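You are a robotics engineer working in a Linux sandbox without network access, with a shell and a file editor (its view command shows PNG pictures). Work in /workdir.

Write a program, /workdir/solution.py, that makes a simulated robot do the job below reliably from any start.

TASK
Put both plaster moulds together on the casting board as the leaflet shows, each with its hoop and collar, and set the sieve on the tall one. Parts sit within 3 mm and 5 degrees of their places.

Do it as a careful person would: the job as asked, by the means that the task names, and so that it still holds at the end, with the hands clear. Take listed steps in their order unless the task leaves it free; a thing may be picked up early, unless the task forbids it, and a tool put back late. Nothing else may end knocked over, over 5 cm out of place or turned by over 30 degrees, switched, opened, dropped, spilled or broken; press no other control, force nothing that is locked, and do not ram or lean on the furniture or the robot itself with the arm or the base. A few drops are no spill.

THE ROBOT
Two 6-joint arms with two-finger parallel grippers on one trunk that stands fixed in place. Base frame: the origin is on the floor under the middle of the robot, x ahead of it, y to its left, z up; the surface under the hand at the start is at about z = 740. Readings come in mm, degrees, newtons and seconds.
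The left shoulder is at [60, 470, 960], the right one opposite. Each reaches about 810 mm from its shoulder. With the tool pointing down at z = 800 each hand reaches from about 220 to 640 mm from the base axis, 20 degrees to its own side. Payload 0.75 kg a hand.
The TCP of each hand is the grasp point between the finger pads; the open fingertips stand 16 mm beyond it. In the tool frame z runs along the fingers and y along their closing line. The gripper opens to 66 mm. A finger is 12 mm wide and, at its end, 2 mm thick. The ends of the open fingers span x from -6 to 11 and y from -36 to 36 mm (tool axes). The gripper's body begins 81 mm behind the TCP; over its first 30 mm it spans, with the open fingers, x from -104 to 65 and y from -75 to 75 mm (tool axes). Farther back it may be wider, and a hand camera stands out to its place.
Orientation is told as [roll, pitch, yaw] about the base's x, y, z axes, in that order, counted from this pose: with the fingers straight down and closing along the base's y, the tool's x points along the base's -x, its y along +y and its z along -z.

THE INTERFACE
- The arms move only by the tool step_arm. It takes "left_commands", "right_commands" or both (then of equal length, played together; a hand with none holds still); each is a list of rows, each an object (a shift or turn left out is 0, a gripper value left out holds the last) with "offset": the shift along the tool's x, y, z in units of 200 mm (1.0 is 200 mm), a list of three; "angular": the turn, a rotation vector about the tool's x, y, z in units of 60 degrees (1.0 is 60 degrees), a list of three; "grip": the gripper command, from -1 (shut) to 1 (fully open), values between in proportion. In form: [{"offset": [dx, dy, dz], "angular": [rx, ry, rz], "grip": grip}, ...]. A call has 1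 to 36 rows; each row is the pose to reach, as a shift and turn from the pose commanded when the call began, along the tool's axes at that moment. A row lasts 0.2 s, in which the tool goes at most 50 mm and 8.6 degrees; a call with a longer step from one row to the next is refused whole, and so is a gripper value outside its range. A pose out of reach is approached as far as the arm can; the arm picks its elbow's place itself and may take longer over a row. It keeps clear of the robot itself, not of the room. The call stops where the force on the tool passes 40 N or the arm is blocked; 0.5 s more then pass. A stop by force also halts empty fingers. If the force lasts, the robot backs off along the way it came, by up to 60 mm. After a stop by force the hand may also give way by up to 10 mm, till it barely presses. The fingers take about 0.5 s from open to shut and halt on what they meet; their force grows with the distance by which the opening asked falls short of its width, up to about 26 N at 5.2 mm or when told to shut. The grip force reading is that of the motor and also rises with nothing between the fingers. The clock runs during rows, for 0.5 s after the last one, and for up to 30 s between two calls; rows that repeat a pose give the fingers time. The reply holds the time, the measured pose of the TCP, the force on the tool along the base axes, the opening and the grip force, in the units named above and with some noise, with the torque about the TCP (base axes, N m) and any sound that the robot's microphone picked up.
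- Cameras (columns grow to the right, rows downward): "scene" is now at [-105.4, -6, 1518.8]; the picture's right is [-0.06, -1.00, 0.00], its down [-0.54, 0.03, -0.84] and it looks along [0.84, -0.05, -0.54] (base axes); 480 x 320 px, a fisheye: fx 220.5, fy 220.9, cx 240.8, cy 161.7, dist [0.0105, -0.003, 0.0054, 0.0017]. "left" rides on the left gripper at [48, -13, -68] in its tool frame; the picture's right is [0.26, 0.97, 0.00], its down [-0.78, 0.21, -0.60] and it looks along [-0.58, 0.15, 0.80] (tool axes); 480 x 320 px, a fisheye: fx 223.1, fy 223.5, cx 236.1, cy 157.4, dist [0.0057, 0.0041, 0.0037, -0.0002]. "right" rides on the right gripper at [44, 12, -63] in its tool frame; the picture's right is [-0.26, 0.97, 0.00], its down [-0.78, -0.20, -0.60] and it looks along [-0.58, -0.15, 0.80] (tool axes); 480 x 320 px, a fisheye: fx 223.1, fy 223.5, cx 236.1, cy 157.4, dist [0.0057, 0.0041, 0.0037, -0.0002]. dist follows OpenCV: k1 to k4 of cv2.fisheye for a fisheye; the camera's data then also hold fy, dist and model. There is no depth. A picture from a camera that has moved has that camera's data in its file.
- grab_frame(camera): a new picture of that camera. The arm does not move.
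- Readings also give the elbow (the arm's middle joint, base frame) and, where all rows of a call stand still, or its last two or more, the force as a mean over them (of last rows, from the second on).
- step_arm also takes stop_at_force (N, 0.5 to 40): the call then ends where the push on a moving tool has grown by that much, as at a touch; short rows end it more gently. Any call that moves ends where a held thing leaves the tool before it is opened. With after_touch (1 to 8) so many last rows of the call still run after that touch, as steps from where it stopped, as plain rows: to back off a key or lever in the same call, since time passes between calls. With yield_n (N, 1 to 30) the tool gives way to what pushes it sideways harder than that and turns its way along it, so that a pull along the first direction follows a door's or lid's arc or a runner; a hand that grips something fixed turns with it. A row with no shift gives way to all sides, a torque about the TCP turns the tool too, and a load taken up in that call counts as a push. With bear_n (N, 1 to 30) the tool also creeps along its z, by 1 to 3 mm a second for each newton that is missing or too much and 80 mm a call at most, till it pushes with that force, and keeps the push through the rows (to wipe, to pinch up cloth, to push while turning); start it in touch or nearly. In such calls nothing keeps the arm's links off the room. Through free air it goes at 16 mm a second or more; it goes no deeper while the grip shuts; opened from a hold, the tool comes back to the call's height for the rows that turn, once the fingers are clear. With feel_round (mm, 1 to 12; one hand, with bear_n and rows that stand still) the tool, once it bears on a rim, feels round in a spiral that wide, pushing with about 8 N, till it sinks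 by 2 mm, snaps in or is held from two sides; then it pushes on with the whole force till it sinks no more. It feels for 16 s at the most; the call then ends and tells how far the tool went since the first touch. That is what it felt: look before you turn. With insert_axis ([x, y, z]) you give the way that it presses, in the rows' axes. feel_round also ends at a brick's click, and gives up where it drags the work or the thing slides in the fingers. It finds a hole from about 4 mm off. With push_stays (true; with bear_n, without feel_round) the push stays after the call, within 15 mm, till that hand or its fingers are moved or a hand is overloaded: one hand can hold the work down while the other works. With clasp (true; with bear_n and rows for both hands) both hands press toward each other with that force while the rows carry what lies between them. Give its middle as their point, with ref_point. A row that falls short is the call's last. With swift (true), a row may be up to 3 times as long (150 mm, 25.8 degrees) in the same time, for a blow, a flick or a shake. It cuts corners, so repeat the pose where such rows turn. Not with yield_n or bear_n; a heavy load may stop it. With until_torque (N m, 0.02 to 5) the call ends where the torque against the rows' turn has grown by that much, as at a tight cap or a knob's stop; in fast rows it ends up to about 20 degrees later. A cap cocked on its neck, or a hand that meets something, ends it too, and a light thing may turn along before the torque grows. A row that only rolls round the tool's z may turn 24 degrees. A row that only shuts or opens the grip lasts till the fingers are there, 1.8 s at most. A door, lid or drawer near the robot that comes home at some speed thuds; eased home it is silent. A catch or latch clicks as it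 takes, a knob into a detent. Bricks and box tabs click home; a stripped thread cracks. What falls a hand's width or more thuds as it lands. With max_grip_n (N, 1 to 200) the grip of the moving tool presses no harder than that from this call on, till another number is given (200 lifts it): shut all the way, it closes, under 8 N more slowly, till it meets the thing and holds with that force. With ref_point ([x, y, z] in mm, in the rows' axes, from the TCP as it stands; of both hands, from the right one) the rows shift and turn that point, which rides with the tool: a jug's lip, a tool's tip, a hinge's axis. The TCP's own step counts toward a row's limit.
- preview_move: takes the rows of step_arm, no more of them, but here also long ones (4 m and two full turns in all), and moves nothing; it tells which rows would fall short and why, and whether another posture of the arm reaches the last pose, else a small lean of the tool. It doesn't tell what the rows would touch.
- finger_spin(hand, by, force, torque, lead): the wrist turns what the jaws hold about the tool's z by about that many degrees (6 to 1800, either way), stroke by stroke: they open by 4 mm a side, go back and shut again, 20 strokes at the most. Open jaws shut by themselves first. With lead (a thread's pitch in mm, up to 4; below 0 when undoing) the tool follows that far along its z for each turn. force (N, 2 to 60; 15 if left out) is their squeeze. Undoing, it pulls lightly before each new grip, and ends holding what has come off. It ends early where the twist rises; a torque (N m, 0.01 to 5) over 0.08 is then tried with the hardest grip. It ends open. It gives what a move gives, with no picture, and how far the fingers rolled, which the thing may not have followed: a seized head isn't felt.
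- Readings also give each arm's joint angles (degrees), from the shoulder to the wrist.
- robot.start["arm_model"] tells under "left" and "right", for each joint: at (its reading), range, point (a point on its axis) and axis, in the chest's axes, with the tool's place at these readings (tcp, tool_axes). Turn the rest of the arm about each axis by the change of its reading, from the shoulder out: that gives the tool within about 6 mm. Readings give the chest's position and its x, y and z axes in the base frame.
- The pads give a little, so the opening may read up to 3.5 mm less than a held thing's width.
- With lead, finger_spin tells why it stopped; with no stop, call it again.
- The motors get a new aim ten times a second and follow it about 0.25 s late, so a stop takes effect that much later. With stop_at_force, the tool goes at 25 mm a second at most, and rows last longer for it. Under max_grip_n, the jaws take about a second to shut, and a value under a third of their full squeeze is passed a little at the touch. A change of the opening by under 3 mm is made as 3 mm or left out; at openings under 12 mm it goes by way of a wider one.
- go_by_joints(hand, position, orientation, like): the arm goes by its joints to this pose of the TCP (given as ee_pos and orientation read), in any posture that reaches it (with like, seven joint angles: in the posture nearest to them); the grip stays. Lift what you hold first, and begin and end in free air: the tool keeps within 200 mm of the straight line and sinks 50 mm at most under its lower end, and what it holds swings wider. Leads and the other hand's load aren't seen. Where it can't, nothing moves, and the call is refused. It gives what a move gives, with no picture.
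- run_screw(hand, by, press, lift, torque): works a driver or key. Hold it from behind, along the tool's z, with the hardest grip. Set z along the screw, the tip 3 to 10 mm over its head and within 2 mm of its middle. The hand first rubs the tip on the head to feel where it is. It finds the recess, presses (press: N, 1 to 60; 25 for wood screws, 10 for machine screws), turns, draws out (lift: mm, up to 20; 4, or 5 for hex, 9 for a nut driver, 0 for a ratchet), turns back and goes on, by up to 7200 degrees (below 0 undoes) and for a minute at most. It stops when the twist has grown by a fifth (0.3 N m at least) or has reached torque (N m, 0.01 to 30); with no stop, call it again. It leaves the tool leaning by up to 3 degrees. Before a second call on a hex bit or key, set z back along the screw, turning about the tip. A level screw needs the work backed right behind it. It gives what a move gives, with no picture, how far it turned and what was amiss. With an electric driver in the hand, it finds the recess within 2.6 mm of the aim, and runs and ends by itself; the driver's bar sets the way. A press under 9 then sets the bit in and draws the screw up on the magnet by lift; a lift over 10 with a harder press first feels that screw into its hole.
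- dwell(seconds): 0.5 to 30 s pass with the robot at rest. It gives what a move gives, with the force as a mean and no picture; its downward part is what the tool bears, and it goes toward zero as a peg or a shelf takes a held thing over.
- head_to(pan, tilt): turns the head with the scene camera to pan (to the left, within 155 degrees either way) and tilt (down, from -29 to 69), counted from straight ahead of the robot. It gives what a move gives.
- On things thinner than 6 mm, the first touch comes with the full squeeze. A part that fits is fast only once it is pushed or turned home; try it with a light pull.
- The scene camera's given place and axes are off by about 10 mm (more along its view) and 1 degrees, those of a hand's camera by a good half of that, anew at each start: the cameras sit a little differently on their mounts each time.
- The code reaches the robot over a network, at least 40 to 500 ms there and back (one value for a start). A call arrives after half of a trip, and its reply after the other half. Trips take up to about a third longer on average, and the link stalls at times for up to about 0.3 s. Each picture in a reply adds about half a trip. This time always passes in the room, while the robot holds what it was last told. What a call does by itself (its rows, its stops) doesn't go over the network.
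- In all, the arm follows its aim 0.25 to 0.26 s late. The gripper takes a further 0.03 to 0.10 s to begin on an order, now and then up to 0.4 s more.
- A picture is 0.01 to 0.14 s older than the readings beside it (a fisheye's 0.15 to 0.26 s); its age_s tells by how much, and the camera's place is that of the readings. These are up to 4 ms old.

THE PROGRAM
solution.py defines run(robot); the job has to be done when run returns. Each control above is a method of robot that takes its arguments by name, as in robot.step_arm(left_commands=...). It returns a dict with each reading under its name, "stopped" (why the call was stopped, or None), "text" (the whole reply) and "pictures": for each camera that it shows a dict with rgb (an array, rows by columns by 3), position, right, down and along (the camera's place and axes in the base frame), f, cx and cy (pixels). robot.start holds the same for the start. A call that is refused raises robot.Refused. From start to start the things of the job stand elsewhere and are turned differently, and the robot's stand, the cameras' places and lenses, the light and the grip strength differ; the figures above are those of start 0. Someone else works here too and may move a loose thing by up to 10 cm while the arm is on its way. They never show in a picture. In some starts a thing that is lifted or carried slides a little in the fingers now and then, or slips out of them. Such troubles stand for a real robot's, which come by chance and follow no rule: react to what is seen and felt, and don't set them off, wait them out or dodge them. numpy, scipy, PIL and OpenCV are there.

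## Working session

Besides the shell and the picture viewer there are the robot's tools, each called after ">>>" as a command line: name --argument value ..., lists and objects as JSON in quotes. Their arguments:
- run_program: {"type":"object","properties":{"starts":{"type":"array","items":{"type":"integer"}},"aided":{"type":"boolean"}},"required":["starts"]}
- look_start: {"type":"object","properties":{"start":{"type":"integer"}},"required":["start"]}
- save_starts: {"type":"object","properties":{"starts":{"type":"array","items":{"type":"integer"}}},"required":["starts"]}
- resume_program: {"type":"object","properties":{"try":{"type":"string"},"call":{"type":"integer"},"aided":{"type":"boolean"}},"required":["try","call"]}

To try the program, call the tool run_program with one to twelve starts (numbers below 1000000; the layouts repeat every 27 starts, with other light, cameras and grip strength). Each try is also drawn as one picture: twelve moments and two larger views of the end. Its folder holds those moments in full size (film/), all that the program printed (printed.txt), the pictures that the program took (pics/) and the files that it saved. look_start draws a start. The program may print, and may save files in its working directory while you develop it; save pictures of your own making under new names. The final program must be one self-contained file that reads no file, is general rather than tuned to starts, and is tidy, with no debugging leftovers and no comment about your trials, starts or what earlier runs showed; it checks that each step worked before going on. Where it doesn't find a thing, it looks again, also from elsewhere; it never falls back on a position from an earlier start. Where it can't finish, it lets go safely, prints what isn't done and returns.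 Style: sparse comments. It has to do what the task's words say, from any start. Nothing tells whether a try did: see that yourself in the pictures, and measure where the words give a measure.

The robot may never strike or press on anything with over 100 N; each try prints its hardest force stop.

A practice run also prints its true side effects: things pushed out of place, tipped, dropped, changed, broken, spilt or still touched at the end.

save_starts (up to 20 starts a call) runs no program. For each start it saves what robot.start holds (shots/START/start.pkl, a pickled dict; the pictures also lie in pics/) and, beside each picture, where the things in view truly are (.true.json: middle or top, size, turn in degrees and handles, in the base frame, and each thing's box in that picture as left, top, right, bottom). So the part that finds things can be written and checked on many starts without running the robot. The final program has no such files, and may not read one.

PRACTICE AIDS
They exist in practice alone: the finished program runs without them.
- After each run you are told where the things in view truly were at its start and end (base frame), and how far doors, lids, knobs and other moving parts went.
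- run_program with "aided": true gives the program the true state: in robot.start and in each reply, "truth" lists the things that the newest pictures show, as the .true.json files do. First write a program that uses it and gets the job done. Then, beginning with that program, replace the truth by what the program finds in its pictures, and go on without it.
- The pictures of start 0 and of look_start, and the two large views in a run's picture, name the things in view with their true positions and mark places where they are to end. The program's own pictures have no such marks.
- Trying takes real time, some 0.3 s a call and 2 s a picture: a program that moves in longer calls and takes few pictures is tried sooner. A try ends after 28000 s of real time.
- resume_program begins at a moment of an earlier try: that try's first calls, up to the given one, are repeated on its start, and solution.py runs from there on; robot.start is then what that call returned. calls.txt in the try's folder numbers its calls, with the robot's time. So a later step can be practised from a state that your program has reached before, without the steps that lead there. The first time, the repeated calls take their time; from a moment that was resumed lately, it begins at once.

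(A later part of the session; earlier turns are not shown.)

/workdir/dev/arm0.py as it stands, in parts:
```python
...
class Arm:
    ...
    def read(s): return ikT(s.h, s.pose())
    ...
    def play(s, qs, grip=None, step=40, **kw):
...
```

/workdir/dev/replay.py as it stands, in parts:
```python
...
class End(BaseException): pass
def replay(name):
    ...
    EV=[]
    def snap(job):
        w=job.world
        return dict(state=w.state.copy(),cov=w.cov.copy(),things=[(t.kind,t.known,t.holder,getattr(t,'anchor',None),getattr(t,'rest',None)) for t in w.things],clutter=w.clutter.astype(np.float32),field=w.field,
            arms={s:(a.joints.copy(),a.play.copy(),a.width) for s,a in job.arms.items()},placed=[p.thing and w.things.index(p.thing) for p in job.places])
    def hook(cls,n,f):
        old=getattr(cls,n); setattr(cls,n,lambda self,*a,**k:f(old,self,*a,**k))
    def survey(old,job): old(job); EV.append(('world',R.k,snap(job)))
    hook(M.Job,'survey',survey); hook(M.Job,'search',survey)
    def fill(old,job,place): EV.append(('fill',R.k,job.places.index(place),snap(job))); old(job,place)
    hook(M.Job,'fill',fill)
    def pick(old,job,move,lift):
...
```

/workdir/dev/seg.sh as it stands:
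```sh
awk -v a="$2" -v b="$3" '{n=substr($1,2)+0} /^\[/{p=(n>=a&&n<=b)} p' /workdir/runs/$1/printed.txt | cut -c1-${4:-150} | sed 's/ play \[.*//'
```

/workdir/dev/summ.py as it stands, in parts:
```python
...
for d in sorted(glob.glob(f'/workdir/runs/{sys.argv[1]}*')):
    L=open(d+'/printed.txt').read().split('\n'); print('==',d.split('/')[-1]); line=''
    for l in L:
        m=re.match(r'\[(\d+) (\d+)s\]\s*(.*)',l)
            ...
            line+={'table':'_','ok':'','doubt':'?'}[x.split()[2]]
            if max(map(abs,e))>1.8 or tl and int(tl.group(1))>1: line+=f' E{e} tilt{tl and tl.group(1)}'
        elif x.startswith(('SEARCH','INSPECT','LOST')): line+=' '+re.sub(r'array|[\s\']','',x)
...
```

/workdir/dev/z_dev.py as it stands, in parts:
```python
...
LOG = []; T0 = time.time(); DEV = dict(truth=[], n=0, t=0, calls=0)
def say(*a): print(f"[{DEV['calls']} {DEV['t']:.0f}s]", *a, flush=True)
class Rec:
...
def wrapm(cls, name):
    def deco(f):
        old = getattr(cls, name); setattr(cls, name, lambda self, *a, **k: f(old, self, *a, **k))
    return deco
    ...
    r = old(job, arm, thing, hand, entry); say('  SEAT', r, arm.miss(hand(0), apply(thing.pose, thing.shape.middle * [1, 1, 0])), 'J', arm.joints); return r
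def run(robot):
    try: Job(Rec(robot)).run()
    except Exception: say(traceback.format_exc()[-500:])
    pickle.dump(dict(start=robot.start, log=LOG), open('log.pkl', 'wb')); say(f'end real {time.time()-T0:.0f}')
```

```bash
cd /workdir/dev; python3 - <<'EOF'
s=open('z_dev.py').read()
s=s.replace('''def say(*a): print(f"[{DEV['calls']} {DEV['t']:.0f}s]", *a, flush=True)''','''_print = print; OUT = open('dev.txt', 'w')
def say(*a): _print(f"[{DEV['calls']} {DEV['t']:.0f}s]", *a, file=OUT, flush=True)
def print(*a): _print(*a, file=OUT, flush=True); str(a[0]).startswith(('Both', 'Not done')) and _print(*a)''')
s=s.replace('''    except Exception: say(traceback.format_exc()[-500:])''','''    except Exception: say(traceback.format_exc()[-500:]); _print('CRASH')''')
s=s.replace("def run(robot):",'''def snap(job):
    w = job.world
    return dict(state=w.state.copy(), cov=w.cov.copy(), things=[(t.kind, t.known, t.holder, getattr(t, 'anchor', None), getattr(t, 'rest', None)) for t in w.things], clutter=w.clutter.astype(np.float16), bare=w.bare.astype(np.float16), failed=list(w.failed),
        arms={s: (a.joints.copy(), a.play.copy(), a.width) for s, a in job.arms.items()}, placed=[p.thing and w.things.index(p.thing) for p in job.places], hints=list(job.hints))
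SNAPS = []
@wrapm(Job, 'advance')
def _(old, job):
    if job.world.clutter is not None and not (SNAPS and SNAPS[-1][0] == DEV['calls']): SNAPS.append((DEV['calls'], snap(job)))
    return old(job)
def run(robot):''').replace("log=LOG), open('log.pkl', 'wb'))","log=LOG), open('log.pkl', 'wb')); pickle.dump(SNAPS, open('snaps.pkl', 'wb'))")
open('z_dev.py','w').write(s)
s=open('summ.py').read()
s=s.replace("L=open(d+'/printed.txt').read().split('\\n');","L=open(d+('/dev.txt' if __import__('os').path.exists(d+'/dev.txt') else '/printed.txt')).read().split('\\n'); L=[l for i,l in enumerate(L) if l!=L[i-1]];")
s=s.replace("elif x.startswith(('SEARCH','INSPECT','LOST')): line+=' '+re.sub(r'array|[\\s\\']','',x)","elif x.startswith('INSPECT'): line+=' I'+','.join(a[:2]+b for a,b in re.findall(r\"'(\\w+)', ([\\d.]+)\",x))\n        elif x.startswith(('SEARCH','LOST')): line+=' '+re.sub(r'array|[\\s\\']','',x)")
s=s.replace("if max(map(abs,e))>1.8","if max(map(abs,e))>3")
open('summ.py','w').write(s)
EOF
sed -i 's#/workdir/runs/$1/printed.txt#$(ls /workdir/runs/$1/dev.txt /workdir/runs/$1/printed.txt 2>/dev/null | head -1)#' seg.sh
python3 summ.py 025 | cut -c1-1100
```

```text
== 025_start19
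 SEARCH[(sieve,False)] |118:vfL20 |159:efR10 |205:haR5 |247:haR5 step_arm stopped in row 12 (right hand): the held thing left the tool; the comma <<the right arm was stopped (stopped in row 12 (right hand): the held thing left the tool; t>> SEARCH[(half,(([270.,-278.,756.]),86)),(sieve,False)] |323:quL25 |364:quL30 |405:quL10 |446:quL15 <<found no way to bring the egg cup half>> SEARCH[(sieve,False)] <<found no way to bring the egg cup half>> SEARCH[(sieve,False)] <<found no way to bring the egg cup half>> SEARCH[(sieve,False)] <<found no way to bring the egg cup half>> SEARCH[(sieve,False)] <<found no way to bring the egg cup half>> SEARCH[(sieve,False)] <<found no way to bring the egg cup half>> <<Not done: egg cup half, blue hoop, red hoop, egg cup collar, vase collar, sieve>> END 1846s real 1596
== 025_start26
 |61:vfL30 LOSTvfoot <<the vfoot is not where it was>> SEARCH[(vfoot,(([579.,299.,755.]),0))] |129:vfL30 x |182:efR40_ E[0.9, 4.6, 0.6, -0.1, -0.1, -0.2] tilt0 |224:efR15 |266:haR20 |306:haR10 |353:quL40 |392:quR35 |433:quL25 x x x x <<the quarter does not go in>>_ Iqu0.0,qu0.0 |542:quL30 |581:quL25 |622:bhR15 step_arm stopped in row 7 (right hand): the held thing left the tool; the comman <<the right arm was stopped (stopped in row 7 (right hand): the held thing left the tool; th>> SEARCH[(bhoop,(([690.,-499.,746.]),1))] |695:bhR20_ |742:bhR5 |787:rhL20_ |829:rhL25 |872:ecR10 |913:vcL25 |954:siR40? Isi0.6 Ibh0.34,ec0.29 Irh0.13,si0.44 <<Both moulds are together, with the sieve on the tall one.>> END 2039s real 1870
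== 025_start28
 |61:quL35c_ E[4.8, 3.8, -0.1, 0.1, 0.4, -0.2] tilt0 |102:vfL15 |144:efR0 LOSTefoot <<the efoot is not where it was>> SEARCH[(efoot,(([417.,-261.,756.]),1))] |214:efR25 |253:haR25 step_arm stopped in row 8 (right hand): the held thing left the tool; the comman <<the right arm was stopped (stopped in row 8 (right hand): the held thing left the tool; th>> SEARCH[(half,(([461.,-402.,771.]),0))] |329:haR0_ |372:haR30 |416:haR5_ E[3.6, -2.0, 0.4, 0.0, 0.1, 0.5] tilt0 |454:haR25 |493:quL20 |533:quL15 |578:quL10 |624:quL45_ |665:quL10 |704:bhR20_ |742:bhR0_ |782:bhR25 step_arm None ["right hand out of reach, approached as far as the arm can: row 8 <<the right arm was stopped (short of its aim)>> |790:bhR25 |834:rhL10 |881:ecR30 step_arm None ["right hand out of reach, approached as far as the arm can: row 8 <<the right arm was stopped (short of its aim)>> |891:ecR30 |932:vcL15 |978:siR5_ |1018:siL15 Ibh0.18,ec0.53 Irh0.25,si0.45 <<Both moulds are together, with the sieve on the tall one.>> END 1988s real 1857
== 025_start32
 |61:vfL30 |100:efR30 |140:haR25 x |195:haR20 |236:quL40 |274:quL30 |313:quL30 |355:quL25 |395:bhR15_ |437:bhR25 |487:rhL30 |532:ecR25 |573:vcL30 |618:siR10_ |658:siL30? Isi0.72 Ibh0.47,ec0.35 Irh0.41,si0.63 <<Both moulds are together, with the sieve on the tall one.>> END 1644s real 1521
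== 025_start34
 |61:quL30c step_arm stopped in row 9 (left hand): the held thing left the tool; the command <<the left arm was stopped (stopped in row 9 (left hand): the held thing left the tool; the >> SEARCH[(quarter,(([858.,577.,795.]),8))] |135:vfL10 |184:efR10 |229:haR10 |269:haR10 |312:quL10 |352:quL20 |393:quL5? Iqu0.0 <<found no way to bring the vase quarter>> <<Not done: vase quarter, blue hoop, red hoop, egg cup collar, vase collar, sieve>> END 908s real 1000
== 025_start37
 |61:vfL15 LOSTvfoot <<the vfoot is not where it was>> SEARCH[(vfoot,(([529.,261.,756.]),0))] |131:vfL10 |174:efR5 |214:haR10 LOSTquarter x SEARCH[(quarter,(([319.,-109.,793.]),0))] |323:haR15? Iha0.0 |378:quL25 |415:quL15 |457:quL10 <<found no way to bring the vase quarter>> <<Not done: vase quarter, blue hoop, red hoop, egg cup collar, vase collar, sieve>> END 1038s real 1389
== 025_start38
 |61:vfL20 |104:efR15 |148:haR20 |193:haR30_ |231:haR15 |271:quL25 |312:quL25 |356:quL20 |397:quL15 |446:bhR15 <<found no way to bring the red hoop>> <<Not done: red hoop, egg cup collar, vase collar, sieve>> END 929s real 1030
== 025_start39
 |61:ecL20_ |101:vfL5 |142:efR25 |187:haL20 |226:haR20 |269:quL5 |308:quL5 |349:quL0 |393:quL0 |431:bhR20 x <<solution.py:328: RuntimeWarning: invalid value encountered in cast>> <<cv2.fillConvexPoly(clear, cv2.convexHull(np.vstack(pair).astype(np.int32)), 0)>> <<solution.py:319: RuntimeWarning: invalid value encountered in cast>> <<return np.clip(uv[..., 1] + .5, 0, self.size[1] - 1).astype(int), np.clip(uv[..., 0] + .5,>> <<self.points, uv, self.normals, spacing, self.index = view.outline(shape, T, others, masked>> <<~~~~~~~~~~~~^^^^^^^^^^^^^^^^^^^^^^^^^^>> <<File "solution.py", line 348, in outline>> <<index = index[self.clear[self.pixels(self.project(apply(T, P[index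])))]]>> <<~~~~~~~~~~^^^^^^^^^^^^^^^^^^^^^^^^^^^^^^^^^^^^^^^^^^^^^^^>> <<IndexError: index -9223372036854775808 is out of bounds for axis 0 with size 320>> END 989s real 1019
```

```bash
cd /workdir/dev; ls -la; wc -l *.py | tail -60; cat build.py
```

```text
total 516
drwxr-xr-x 3 agent agent  4096 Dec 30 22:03 .
drwxr-xr-x 8 agent agent  4096 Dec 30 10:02 ..
-rw-r--r-- 1 agent agent  3388 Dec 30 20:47 a_geom.py
-rw-r--r-- 1 agent agent  2353 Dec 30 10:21 arm0.py
-rw-r--r-- 1 agent agent  6412 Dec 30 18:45 b_shape.py
-rw-r--r-- 1 agent agent  4638 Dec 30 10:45 b_shape_old.py
-rw-r--r-- 1 agent agent 10255 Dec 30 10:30 ba_off.py
-rw-r--r-- 1 agent agent  3012 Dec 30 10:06 base0.py
-rw-r--r-- 1 agent agent   387 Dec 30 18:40 build.py
-rw-r--r-- 1 agent agent  3515 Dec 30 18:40 c_par.py
-rw-r--r-- 1 agent agent  4736 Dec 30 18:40 c_par_old.py
-rw-r--r-- 1 agent agent  5905 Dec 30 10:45 d_view.py
-rw-r--r-- 1 agent agent   592 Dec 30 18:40 devkit.py
-rw-r--r-- 1 agent agent  9923 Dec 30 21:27 e_world.py
-rw-r--r-- 1 agent agent  3186 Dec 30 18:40 est.py
-rw-r--r-- 1 agent agent   845 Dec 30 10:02 ex1.py
-rw-r--r-- 1 agent agent  2108 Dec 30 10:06 ex2.py
-rw-r--r-- 1 agent agent  1088 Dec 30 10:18 ex3.py
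-rw-r--r-- 1 agent agent  1851 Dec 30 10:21 ex4.py
-rw-r--r-- 1 agent agent  1592 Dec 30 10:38 ex5.py
-rw-r--r-- 1 agent agent  1013 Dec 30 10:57 ex6.py
-rw-r--r-- 1 agent agent  1087 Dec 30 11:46 ex7.py
-rw-r--r-- 1 agent agent   999 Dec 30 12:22 ex8.py
-rw-r--r-- 1 agent agent  1442 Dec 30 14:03 ex9.py
-rw-r--r-- 1 agent agent  9048 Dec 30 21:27 f_find.py
-rw-r--r-- 1 agent agent  2899 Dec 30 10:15 fitshape.py
-rw-r--r-- 1 agent agent 11839 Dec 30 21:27 g_plan.py
-rw-r--r-- 1 agent agent 10283 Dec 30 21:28 h_moves.py
-rw-r--r-- 1 agent agent  9602 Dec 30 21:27 i_arm.py
-rw-r--r-- 1 agent agent 16613 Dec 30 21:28 j_job.py
-rw-r--r-- 1 agent agent  9331 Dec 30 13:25 j_job_v1.py.bak
-rw-r--r-- 1 agent agent  4110 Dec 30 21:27 j_see.py
-rw-r--r-- 1 agent agent  1386 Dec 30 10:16 kin0.py
-rw-r--r-- 1 agent agent  1217 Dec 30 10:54 mkpar.py
-rw-r--r-- 1 agent agent  3149 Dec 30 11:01 off.py
-rw-r--r-- 1 agent agent  4311 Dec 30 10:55 off2.py
-rw-r--r-- 1 agent agent  6032 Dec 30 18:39 off3.py
drwxr-xr-x 2 agent agent  4096 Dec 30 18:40 old6
-rw-r--r-- 1 agent agent  1756 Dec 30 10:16 par.json
-rw-r--r-- 1 agent agent  3248 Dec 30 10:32 par2.json
-rw-r--r-- 1 agent agent  3079 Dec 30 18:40 par3.json
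-rw-r--r-- 1 agent agent  1710 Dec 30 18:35 par3_ctx5.json
-rw-r--r-- 1 agent agent  1710 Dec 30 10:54 par3_good.json
-rw-r--r-- 1 agent agent  3079 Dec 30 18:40 par4.json
-rw-r--r-- 1 agent agent  4412 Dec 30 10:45 parts_par.py
-rw-r--r-- 1 agent agent   704 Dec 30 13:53 plot.py
-rw-r--r-- 1 agent agent  2887 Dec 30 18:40 replay.py
-rw-r--r-- 1 agent agent   194 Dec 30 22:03 seg.sh
-rw-r--r-- 1 agent agent  3995 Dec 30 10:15 shapes0.py
-rw-r--r-- 1 agent agent   706 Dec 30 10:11 sheet.py
-rw-r--r-- 1 agent agent   608 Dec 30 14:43 show.py
-rw-r--r-- 1 agent agent  1454 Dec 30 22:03 summ.py
-rw-r--r-- 1 agent agent   798 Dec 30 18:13 sw.py
-rw-r--r-- 1 agent agent   506 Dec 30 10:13 t1.py
-rw-r--r-- 1 agent agent   498 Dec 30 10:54 t10.py
-rw-r--r-- 1 agent agent   556 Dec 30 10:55 t11.py
-rw-r--r-- 1 agent agent  3772 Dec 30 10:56 t12.py
-rw-r--r-- 1 agent agent   547 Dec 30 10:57 t13.py
-rw-r--r-- 1 agent agent  2092 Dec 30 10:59 t14.py
-rw-r--r-- 1 agent agent   921 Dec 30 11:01 t15.py
-rw-r--r-- 1 agent agent   594 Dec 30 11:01 t16.py
-rw-r--r-- 1 agent agent  1168 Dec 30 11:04 t17.py
-rw-r--r-- 1 agent agent   368 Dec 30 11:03 t18.py
-rw-r--r-- 1 agent agent   686 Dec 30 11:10 t19.py
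-rw-r--r-- 1 agent agent  1296 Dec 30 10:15 t2.py
-rw-r--r-- 1 agent agent   169 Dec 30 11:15 t20.py
-rw-r--r-- 1 agent agent  2748 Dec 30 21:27 t21.py
-rw-r--r-- 1 agent agent   979 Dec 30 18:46 t22.py
-rw-r--r-- 1 agent agent   537 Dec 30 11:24 t23.py
-rw-r--r-- 1 agent agent   334 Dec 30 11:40 t24.py
-rw-r--r-- 1 agent agent  1222 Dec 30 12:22 t25.py
-rw-r--r-- 1 agent agent   922 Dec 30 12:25 t26.py
-rw-r--r-- 1 agent agent  1082 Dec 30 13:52 t27.py
-rw-r--r-- 1 agent agent   927 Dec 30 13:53 t28.py
-rw-r--r-- 1 agent agent  1362 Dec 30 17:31 t29.py
-rw-r--r-- 1 agent agent  1665 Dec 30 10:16 t3.py
-rw-r--r-- 1 agent agent   775 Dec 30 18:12 t30.py
-rw-r--r-- 1 agent agent   632 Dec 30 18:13 t31.py
-rw-r--r-- 1 agent agent  1136 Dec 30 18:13 t32.py
-rw-r--r-- 1 agent agent  1665 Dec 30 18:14 t33.py
-rw-r--r-- 1 agent agent  1271 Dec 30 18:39 t34.py
-rw-r--r-- 1 agent agent   902 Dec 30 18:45 t35.py
-rw-r--r-- 1 agent agent   165 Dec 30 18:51 t36.py
-rw-r--r-- 1 agent agent   721 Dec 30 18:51 t37.py
-rw-r--r-- 1 agent agent  1012 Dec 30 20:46 t38.py
-rw-r--r-- 1 agent agent   374 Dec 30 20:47 t39.py
-rw-r--r-- 1 agent agent   922 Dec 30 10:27 t4.py
-rw-r--r-- 1 agent agent  1635 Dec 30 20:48 t40.py
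-rw-r--r-- 1 agent agent   495 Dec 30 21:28 t41.py
-rw-r--r-- 1 agent agent   681 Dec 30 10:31 t5.py
-rw-r--r-- 1 agent agent   862 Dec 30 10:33 t6.py
-rw-r--r-- 1 agent agent   349 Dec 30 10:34 t7.py
-rw-r--r-- 1 agent agent  1398 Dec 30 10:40 t8.py
-rw-r--r-- 1 agent agent   458 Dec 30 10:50 t9.py
-rw-r--r-- 1 agent agent  1412 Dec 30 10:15 truecam.py
-rw-r--r-- 1 agent agent 11025 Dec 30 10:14 vis0.py
-rw-r--r-- 1 agent agent  1368 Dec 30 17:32 x_grip.py
-rw-r--r-- 1 agent agent  5735 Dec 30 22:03 z_dev.py
    80 j_see.py
    23 kin0.py
    14 mkpar.py
    47 off.py
    66 off2.py
    94 off3.py
    51 parts_par.py
    12 plot.py
    46 replay.py
    44 shapes0.py
    13 sheet.py
     9 show.py
    21 summ.py
    13 sw.py
    13 t1.py
    10 t10.py
     7 t11.py
    61 t12.py
     6 t13.py
    30 t14.py
    14 t15.py
     9 t16.py
    17 t17.py
     6 t18.py
    11 t19.py
    23 t2.py
     4 t20.py
    43 t21.py
    15 t22.py
    10 t23.py
     6 t24.py
    18 t25.py
    12 t26.py
    21 t27.py
    17 t28.py
    21 t29.py
    30 t3.py
    13 t30.py
     9 t31.py
    12 t32.py
    24 t33.py
    18 t34.py
    16 t35.py
     3 t36.py
    10 t37.py
    13 t38.py
     6 t39.py
    15 t4.py
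    25 t40.py
     6 t41.py
    13 t5.py
    15 t6.py
     7 t7.py
    19 t8.py
    10 t9.py
    27 truecam.py
   204 vis0.py
    20 x_grip.py
    84 z_dev.py
  3973 total
import sys,re
mods='a_geom b_shape c_par d_view e_world f_find g_plan h_moves i_arm j_see j_job'.split()+([] if 'final' in sys.argv else ['devkit','z_dev']+sys.argv[1:])
out=''
for m in mods:
    s=re.sub(r'^from ([a-z]_\w+|devkit) import \*\n','',open(f'/workdir/dev/{m}.py').read(),flags=re.M)
    out+=('\n#DEV\n' if m=='devkit' else '')+s
open('/workdir/solution.py','w').write(out)
```

```bash
cd /workdir/dev; cat j_job.py
```

```text
from j_see import *


# ----------------------------------------------------------------- the job

# x, y, z, heading and lean of the left hand's views of the table; the right one's are mirrored.
SURVEY = [(440, 90, 975, 0, 0), (440, 190, 960, -90, 12), (500, 70, 960, -160, 22), (310, 100, 1000, 10, -5),
          (540, 170, 965, 15, 15), (330, 400, 985, 10, -10), (530, 420, 970, 0, 0), (480, 560, 975, -80, 0)]
MOST_TURNS, MOST_TROUBLES, MOST_SWEEPS = 120, 14, 8


def viewpoint(side, x, y, z, heading, lean):
    bearing = np.degrees(np.arctan2(y - SHOULDER[side][1], x - SHOULDER[side][0]))
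    return planar(x, y, z, bearing) @ turn('y', -lean) @ turn('z', heading - bearing) @ DOWN


class Job:
    def __init__(self, robot):
        self.robot, self.steps = robot, leaflet()
        self.places = [place for step in self.steps for place in step]
        self.world = self.new_world()
        self.arms = {side: Arm(robot, self.world, side) for side in SIDES}
        self.sweeps, self.reviewed, self.unstaged, self.hints, self.sought = 0, False, [], [], set()
        self.move, self.attempt, self.free_height = None, None, 0

    def new_world(self):
        return World(['board', 'fingers', 'fingers', *(place.kind for place in self.places)])

    def load(self, arm):
        return next((t for t in self.world.parts if t.holder == arm.side), None)

    def spare(self):
        return [t for t in self.world.parts if t.known and all(t is not place.thing for place in self.places)]

    def missing(self):
        return {t for t in self.world.parts if not t.known}

    def uppermost(self):
        """The filled places that carry nothing."""
        return [p for p in self.places if p.thing and not any(q.thing and p in q.supports for q in self.places)]

    # Seeing

    def picture(self, name):
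        reply = self.robot.dwell(seconds=1.0)
        for arm in self.arms.values():
            arm.note(reply)
        picture = self.robot.grab_frame(camera=name)['pictures'][name]
        view = View(name, picture, self.arms[name].mount, self.arms[name].width) if name in SIDES else View(name, picture)
        self.world.mask(view)
        return view

    def look(self, arm, reaches=FINE, released=None, goal=None):
        view = self.picture(arm.side)
        if released:
            refit_set(self.world, [view], released, goal)
        observe(self.world, view, reaches)
        arm.play = view.play
        if self.load(arm) and arm.width < 1:
            raise Trouble(f'the {self.load(arm).kind} has slipped out of the fingers')
        return view

    def sweep(self):
        """Pictures of the whole table from the head and from both hands, from somewhat other places each time."""
        dx, dy, dz = -25 * abs(np.sin(1.1 * self.sweeps)), 30 * np.sin(2.4 * self.sweeps), 10 * (self.sweeps > 0)
        self.robot.head_to(pan=dy / 4, tilt=50)
        self.sweeps += 1
        views = [self.picture('scene')]
        for (side, arm), sign in zip(self.arms.items(), (1, -1)):
            arm.grip(66)
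            for x, y, z, heading, lean in SURVEY:
                arm.follow([arm.joints, inverse(side, viewpoint(side, x + dx, sign * (y + dy), z + dz, sign * heading, lean))], FAST)
                views.append(self.picture(side))
            arm.follow([arm.joints, PARK], FAST)
        return views

    def survey(self):
        self.world = self.new_world()
        for arm in self.arms.values():
            arm.world = self.world
            arm.follow([arm.joints, PARK], FAST)
        views = self.sweep()
        if not calibrate(self.world, views):
            raise Trouble('the casting board was not found')
        find(self.world, views)
        self.world.commit()
        map_ground(self.world, views)
        self.unstaged = self.spare()

    def search(self):
        """Looks the table over again for what is missing or has moved."""
        world = self.world
        for arm in self.arms.values():
            self.park(arm)
        views = self.sweep()
        world.age()
        world.adjust({view: in_sight(world, view) for view in views})
        for thing in self.spare():
            agreed, seen = tally(world, best_views(world, views, thing, thing.pose), thing, None)
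            if agreed < .3 * seen:
                self.hints.append((thing.kind, thing.pose))
                thing.lose()
        world.revert()
        missing = self.missing()
        seats = [(p.kind, p.goals(world)[0]) for p in self.places if not p.thing and all(q.thing for q in p.supports)]
        find(world, views, self.hints + seats)
        world.commit()
        map_ground(world, views)
        self.sought = self.missing()
        self.unstaged += missing - self.sought

    def inspect(self, place):
        """Looks at the doubtful parts of one mould from several sides, and reopens the places of those that sit wrong."""
        world, target = self.world, place.thing.middle
        places = [p for p in self.places if p.thing and not p.checked and np.hypot(*(p.thing.middle - target)[:2]) < 80]
        poses = {side: vantages(world, side, np.mean([p.thing.middle for p in places], 0)) for side in SIDES}
        arm = max(self.arms.values(), key=lambda arm: (len(poses[arm.side]), not arm.parked))
        self.make_way(arm)
        views = []
        for T in poses[arm.side]:
            with contextlib.suppress(NoWay):
                self.travel(arm, T)
                arm.grip(66)
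                views.append(self.look(arm))
        if not views:
            raise Trouble(f'found no view of the {place.label}')
        for p in places:
            refit_set(world, views, p.thing, p.goal_near(world, p.thing.pose), 2 * SET_DOWN)
            agreed, seen = tally(world, views, p.thing, None)
            if agreed < .25 * seen:
                self.hints.append((p.kind, p.thing.pose))
                p.thing.lose()
            if p.thing.known and p.error(world, p.thing) < 1:
                self.accept(p)
            else:
                p.thing = None
        if not all(p.thing for p in places):
            raise Trouble('not sitting right: ' + ', '.join(p.label for p in places if not p.thing))

    def accept(self, place):
        place.checked = True
        if place.thing.shape.sector:
            place.thing.put(place.goals(self.world)[0], SEATED)

    # Moving

    def travel(self, arm, T, descend=True):
        """Takes the hand to T, or to above it; high over the table while some part's place isn't known."""
        world, thing = self.world, self.load(arm)
        cloud = load_points(thing, thing.pose, arm.width) if thing else hand_points(min(round(arm.width), 66))
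        levels = (110, 20) if self.missing() else (20,)
        legs = next(filter(None, (route(world, arm.side, arm.tool, T, cloud, others(world), level) for level in levels)), None)
        if legs is None:
            raise NoWay(f'no clear way for the {arm.side} hand')
        for leg in legs[0] + legs[1] * descend:
            if abs(leg - leg[0]).max() > .3:
                arm.follow(leg, FAST if leg is legs[0][-1] else 14)

    def park(self, arm):
        if not arm.parked:
            self.travel(arm, self.world.tool(arm.side, PARK))

    def make_way(self, arm):
        for other in self.arms.values():
            if other is not arm:
                self.park(other)

    def lookout(self, arm, T):
        """A pose from which the hand sees the surroundings of T."""
        for distance in (110, 90, 70, 50):
            for U in (T @ shift(0, 0, -distance), shift(0, 0, distance) @ T):
                if strain(self.world.joints_for(arm.side, U)) < 8 and clearance(self.world, [U], hand_points(66), others(self.world))[0] > 14:
                    return U
        return None

    def sight(self, arm, thing, reaches=FINE):
        self.look(arm, reaches)
        if not thing.known:
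            raise Trouble(f'the {thing.kind} is not where it was')

    def pick(self, move):
        world, arm, thing, grasp = self.world, self.arms[move.side], move.thing, move.grasp
        self.make_way(arm)
        self.move, self.attempt = move, (arm.side, thing.pose @ grasp.pose)
        above = self.lookout(arm, thing.pose @ grasp.pose)
        if above is not None:
            self.travel(arm, above)
            arm.grip(66)
            self.sight(arm, thing, WIDE)
        cost, move.opening = stance(world, arm.side, thing, thing.pose, grasp)
        if cost == np.inf:
            raise Trouble(f'no room to take the {thing.kind} that way')
        arm.grip(move.opening)
        self.travel(arm, thing.pose @ grasp.pose @ grasp.way[-1])
        self.sight(arm, thing)
        T = thing.pose @ grasp.pose
        arm.settle(T @ grasp.way[-1], tolerance=1.5)
        arm.line(shift(0, 0, 1) @ T)
        arm.settle(T, tolerance=1.2, height=1.8)
        arm.close(grasp.width)
        if abs(arm.width - grasp.width + 1) > 4 or arm.width < 1:
            raise Trouble(f'the fingers missed the {thing.kind}')
        grab(thing, arm.side, arm.tool, grasp.pose)
        self.free_height = arm.tool[2, 3] + move.lift
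        arm.line(shift(0, 0, move.lift + 2) @ arm.tool)
        self.look(arm)

    def seat(self, arm, thing, hand, entry):
        """Lines the held thing up, lowers it and tells whether it went all the way; hand(rise) is the pose for that."""
        def foot():
            return apply(thing.pose, thing.shape.middle * [1, 1, 0])
        self.look(arm)
        arm.glide(hand(entry))
        arm.settle(hand(entry), foot())
        self.look(arm)
        arm.settle(hand(entry), foot())
        deep = entry > 25
        for rise in (entry - 17, 0) if deep else (0,):
            arm.glide(shift(0, 0, arm.miss(hand(rise + 2.5), foot())[2]) @ arm.tool)
            if not rise and arm.miss(hand(0), foot())[2] < .5:
                arm.line(shift(0, 0, arm.miss(hand(-2), foot())[2]) @ arm.tool, CREEP, free=False)
            self.look(arm)
            miss = arm.miss(hand(rise), foot())
            if miss[2] < (-8 if rise else -3) or np.hypot(*miss[3:5]) > (8 if deep else 4.5):
                return False
        return True

    def put(self, move, place=None):
        """Takes the held thing to its goal in the place or on the table, seats it, lets go and looks at it."""
        world, arm, thing, entry = self.world, self.arms[move.side], move.thing, place.entry if place else LIFT

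        def goal():
            return place.goal_near(world, move.goal) if place else move.goal

        def hand(rise, outward=.7):
            return shift(0, 0, rise) @ goal() @ shift(outward * thing.shape.sector, 0, 0) @ inv(thing.pose)
        self.move, self.attempt = move, (arm.side, hand(0))
        self.travel(arm, hand(entry + 5, 5), descend=False)
        self.look(arm, WIDE)
        self.travel(arm, hand(entry + 5, 5))
        self.free_height = hand(entry + 3)[2, 3]
        for _ in range(4):
            if self.seat(arm, thing, hand, entry):
                break
            arm.line(shift(0, 0, arm.miss(hand(entry + 3), (0, 0, 0))[2]) @ arm.tool, free=False)
        else:
            raise Trouble(f'the {thing.kind} does not go in')
        arm.relax()
        move.opening = stance(world, arm.side, thing, goal(), move.grasp)[1]
        thing.put(arm.tool @ thing.pose, SET_DOWN)
        if place:
            place.thing, place.checked = thing, False
        arm.grip(move.opening)
        above = self.lookout(arm, arm.tool)
        arm.line(arm.tool @ move.grasp.way[-1])
        self.move = self.attempt = None
        if above is not None:
            self.travel(arm, above)
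            arm.grip(66)
        agreed, seen = tally(world, [self.look(arm, released=thing, goal=goal())], thing, None)
        if place and not thing.known:
            place.thing = None
        elif place and agreed > .4 * seen + 5 and place.error(world, thing) < .8:
            self.accept(place)

    # Troubles

    def recover(self):
        """After a trouble, gets the hand free and empty."""
        move, world = self.move, self.world
        if self.attempt:
            world.failed.append(self.attempt)
        self.attempt = None
        for arm in self.arms.values():
            if not arm.synced:
                arm.resync()
        if move is None:
            return
        arm, thing = self.arms[move.side], move.thing
        for place in self.uppermost():
            place.checked &= np.hypot(*(place.thing.middle - arm.tool[:3, 3])[:2]) > 110
        if thing.holder and arm.width > 1:
            self.put_aside(arm, thing, move.grasp)
            return
        if thing.holder:
            self.hints.append((thing.kind, arm.tool @ thing.pose))
            thing.lose()
        self.move = None
        if 1 < arm.width < move.opening - 1:
            arm.grip(move.opening)
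        if arm.tool[2, 3] < TABLE + 200:
            arm.line(arm.tool @ move.grasp.way[-1])

    def put_aside(self, arm, thing, grasp):
        rise, self.free_height = self.free_height - arm.tool[2, 3], 0
        if rise > 2:
            arm.line(shift(0, 0, rise) @ arm.tool, free=False)
        self.look(arm)
        grasp = copy.copy(grasp)
        grasp.pose = inv(thing.pose)
        place = next(p for p in self.places if p.kind == thing.kind and not p.thing)
        move = plan_detour(self.world, thing, arm.tool @ thing.pose, 0, place, (arm.side, grasp))
        if move is None:
            raise Trouble(f'found no spot to set the {thing.kind} down')
        self.put(move)

    def let_go(self, arm, thing):
        """Sets a held thing down on whatever is below it."""
        poses = [shift(0, 0, -drop) @ arm.tool for drop in range(0, 250, 2)]
        gaps = clearance(self.world, poses, load_points(thing, thing.pose, arm.width), others(self.world))
        with contextlib.suppress(Trouble):
            arm.line(poses[np.argmax(gaps < .5)], free=False, stop_at_force=15)
        thing.put(arm.tool @ thing.pose, SET_DOWN)
        arm.grip(min(arm.width + 10, 66))
        arm.line(arm.tool @ shift(0, 0, -45))

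    # The order of work

    def advance(self):
        """Does the next thing that there is to do; False once the job is done."""
        world = self.world
        if world.clutter is None:
            self.survey()
        elif place := next((p for p in self.places if p.thing and not p.checked), None):
            self.inspect(place)
        elif self.missing() - self.sought and self.sweeps < MOST_SWEEPS:
            self.search()
        elif self.unstaged:
            thing = self.unstaged[0]
            if thing in self.spare() and thing.loose and (move := plan_staging(world, self.places, thing)):
                self.pick(move)
                self.put(move)
            self.unstaged.pop(0)
        elif step := next((step for step in self.steps if not all(p.thing for p in step)), None):
            self.fill([p for p in step if not p.thing])
        elif not self.reviewed:
            self.reviewed = True
            for place in self.uppermost():
                place.checked = False
        else:
            return False
        return True

    def fill(self, places):
        """Makes a move toward filling the first of the places for which there is one."""
        for place in places:
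            spare = [t for t in self.spare() if t.kind == place.kind]
            place.thing, place.checked = next((t for t in spare if place.error(self.world, t) < .8), None), False
            if place.thing:
                return
            move, final = plan_filling(self.world, place, spare)
            if move:
                self.pick(move)
                self.put(move, place if final else None)
                return
        self.sought = set()
        raise Trouble(f'found no way to bring the {places[0].label}')

    def run(self):
        troubles = 0
        for _ in range(MOST_TURNS):
            try:
                self.recover()
                if not self.advance():
                    break
            except Trouble as trouble:
                print(trouble)
                troubles += 1
                if troubles == MOST_TROUBLES:
                    break
        for arm in self.arms.values():
            with contextlib.suppress(Trouble):
                if self.load(arm):
                    self.let_go(arm, self.load(arm))
                self.park(arm)
        undone = [place.label for place in self.places if not (place.thing and place.checked)]
        print('Not done: ' + ', '.join(undone) if undone else 'Both moulds are together, with the sieve on the tall one.')


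def run(robot):
    Job(robot).run()
```

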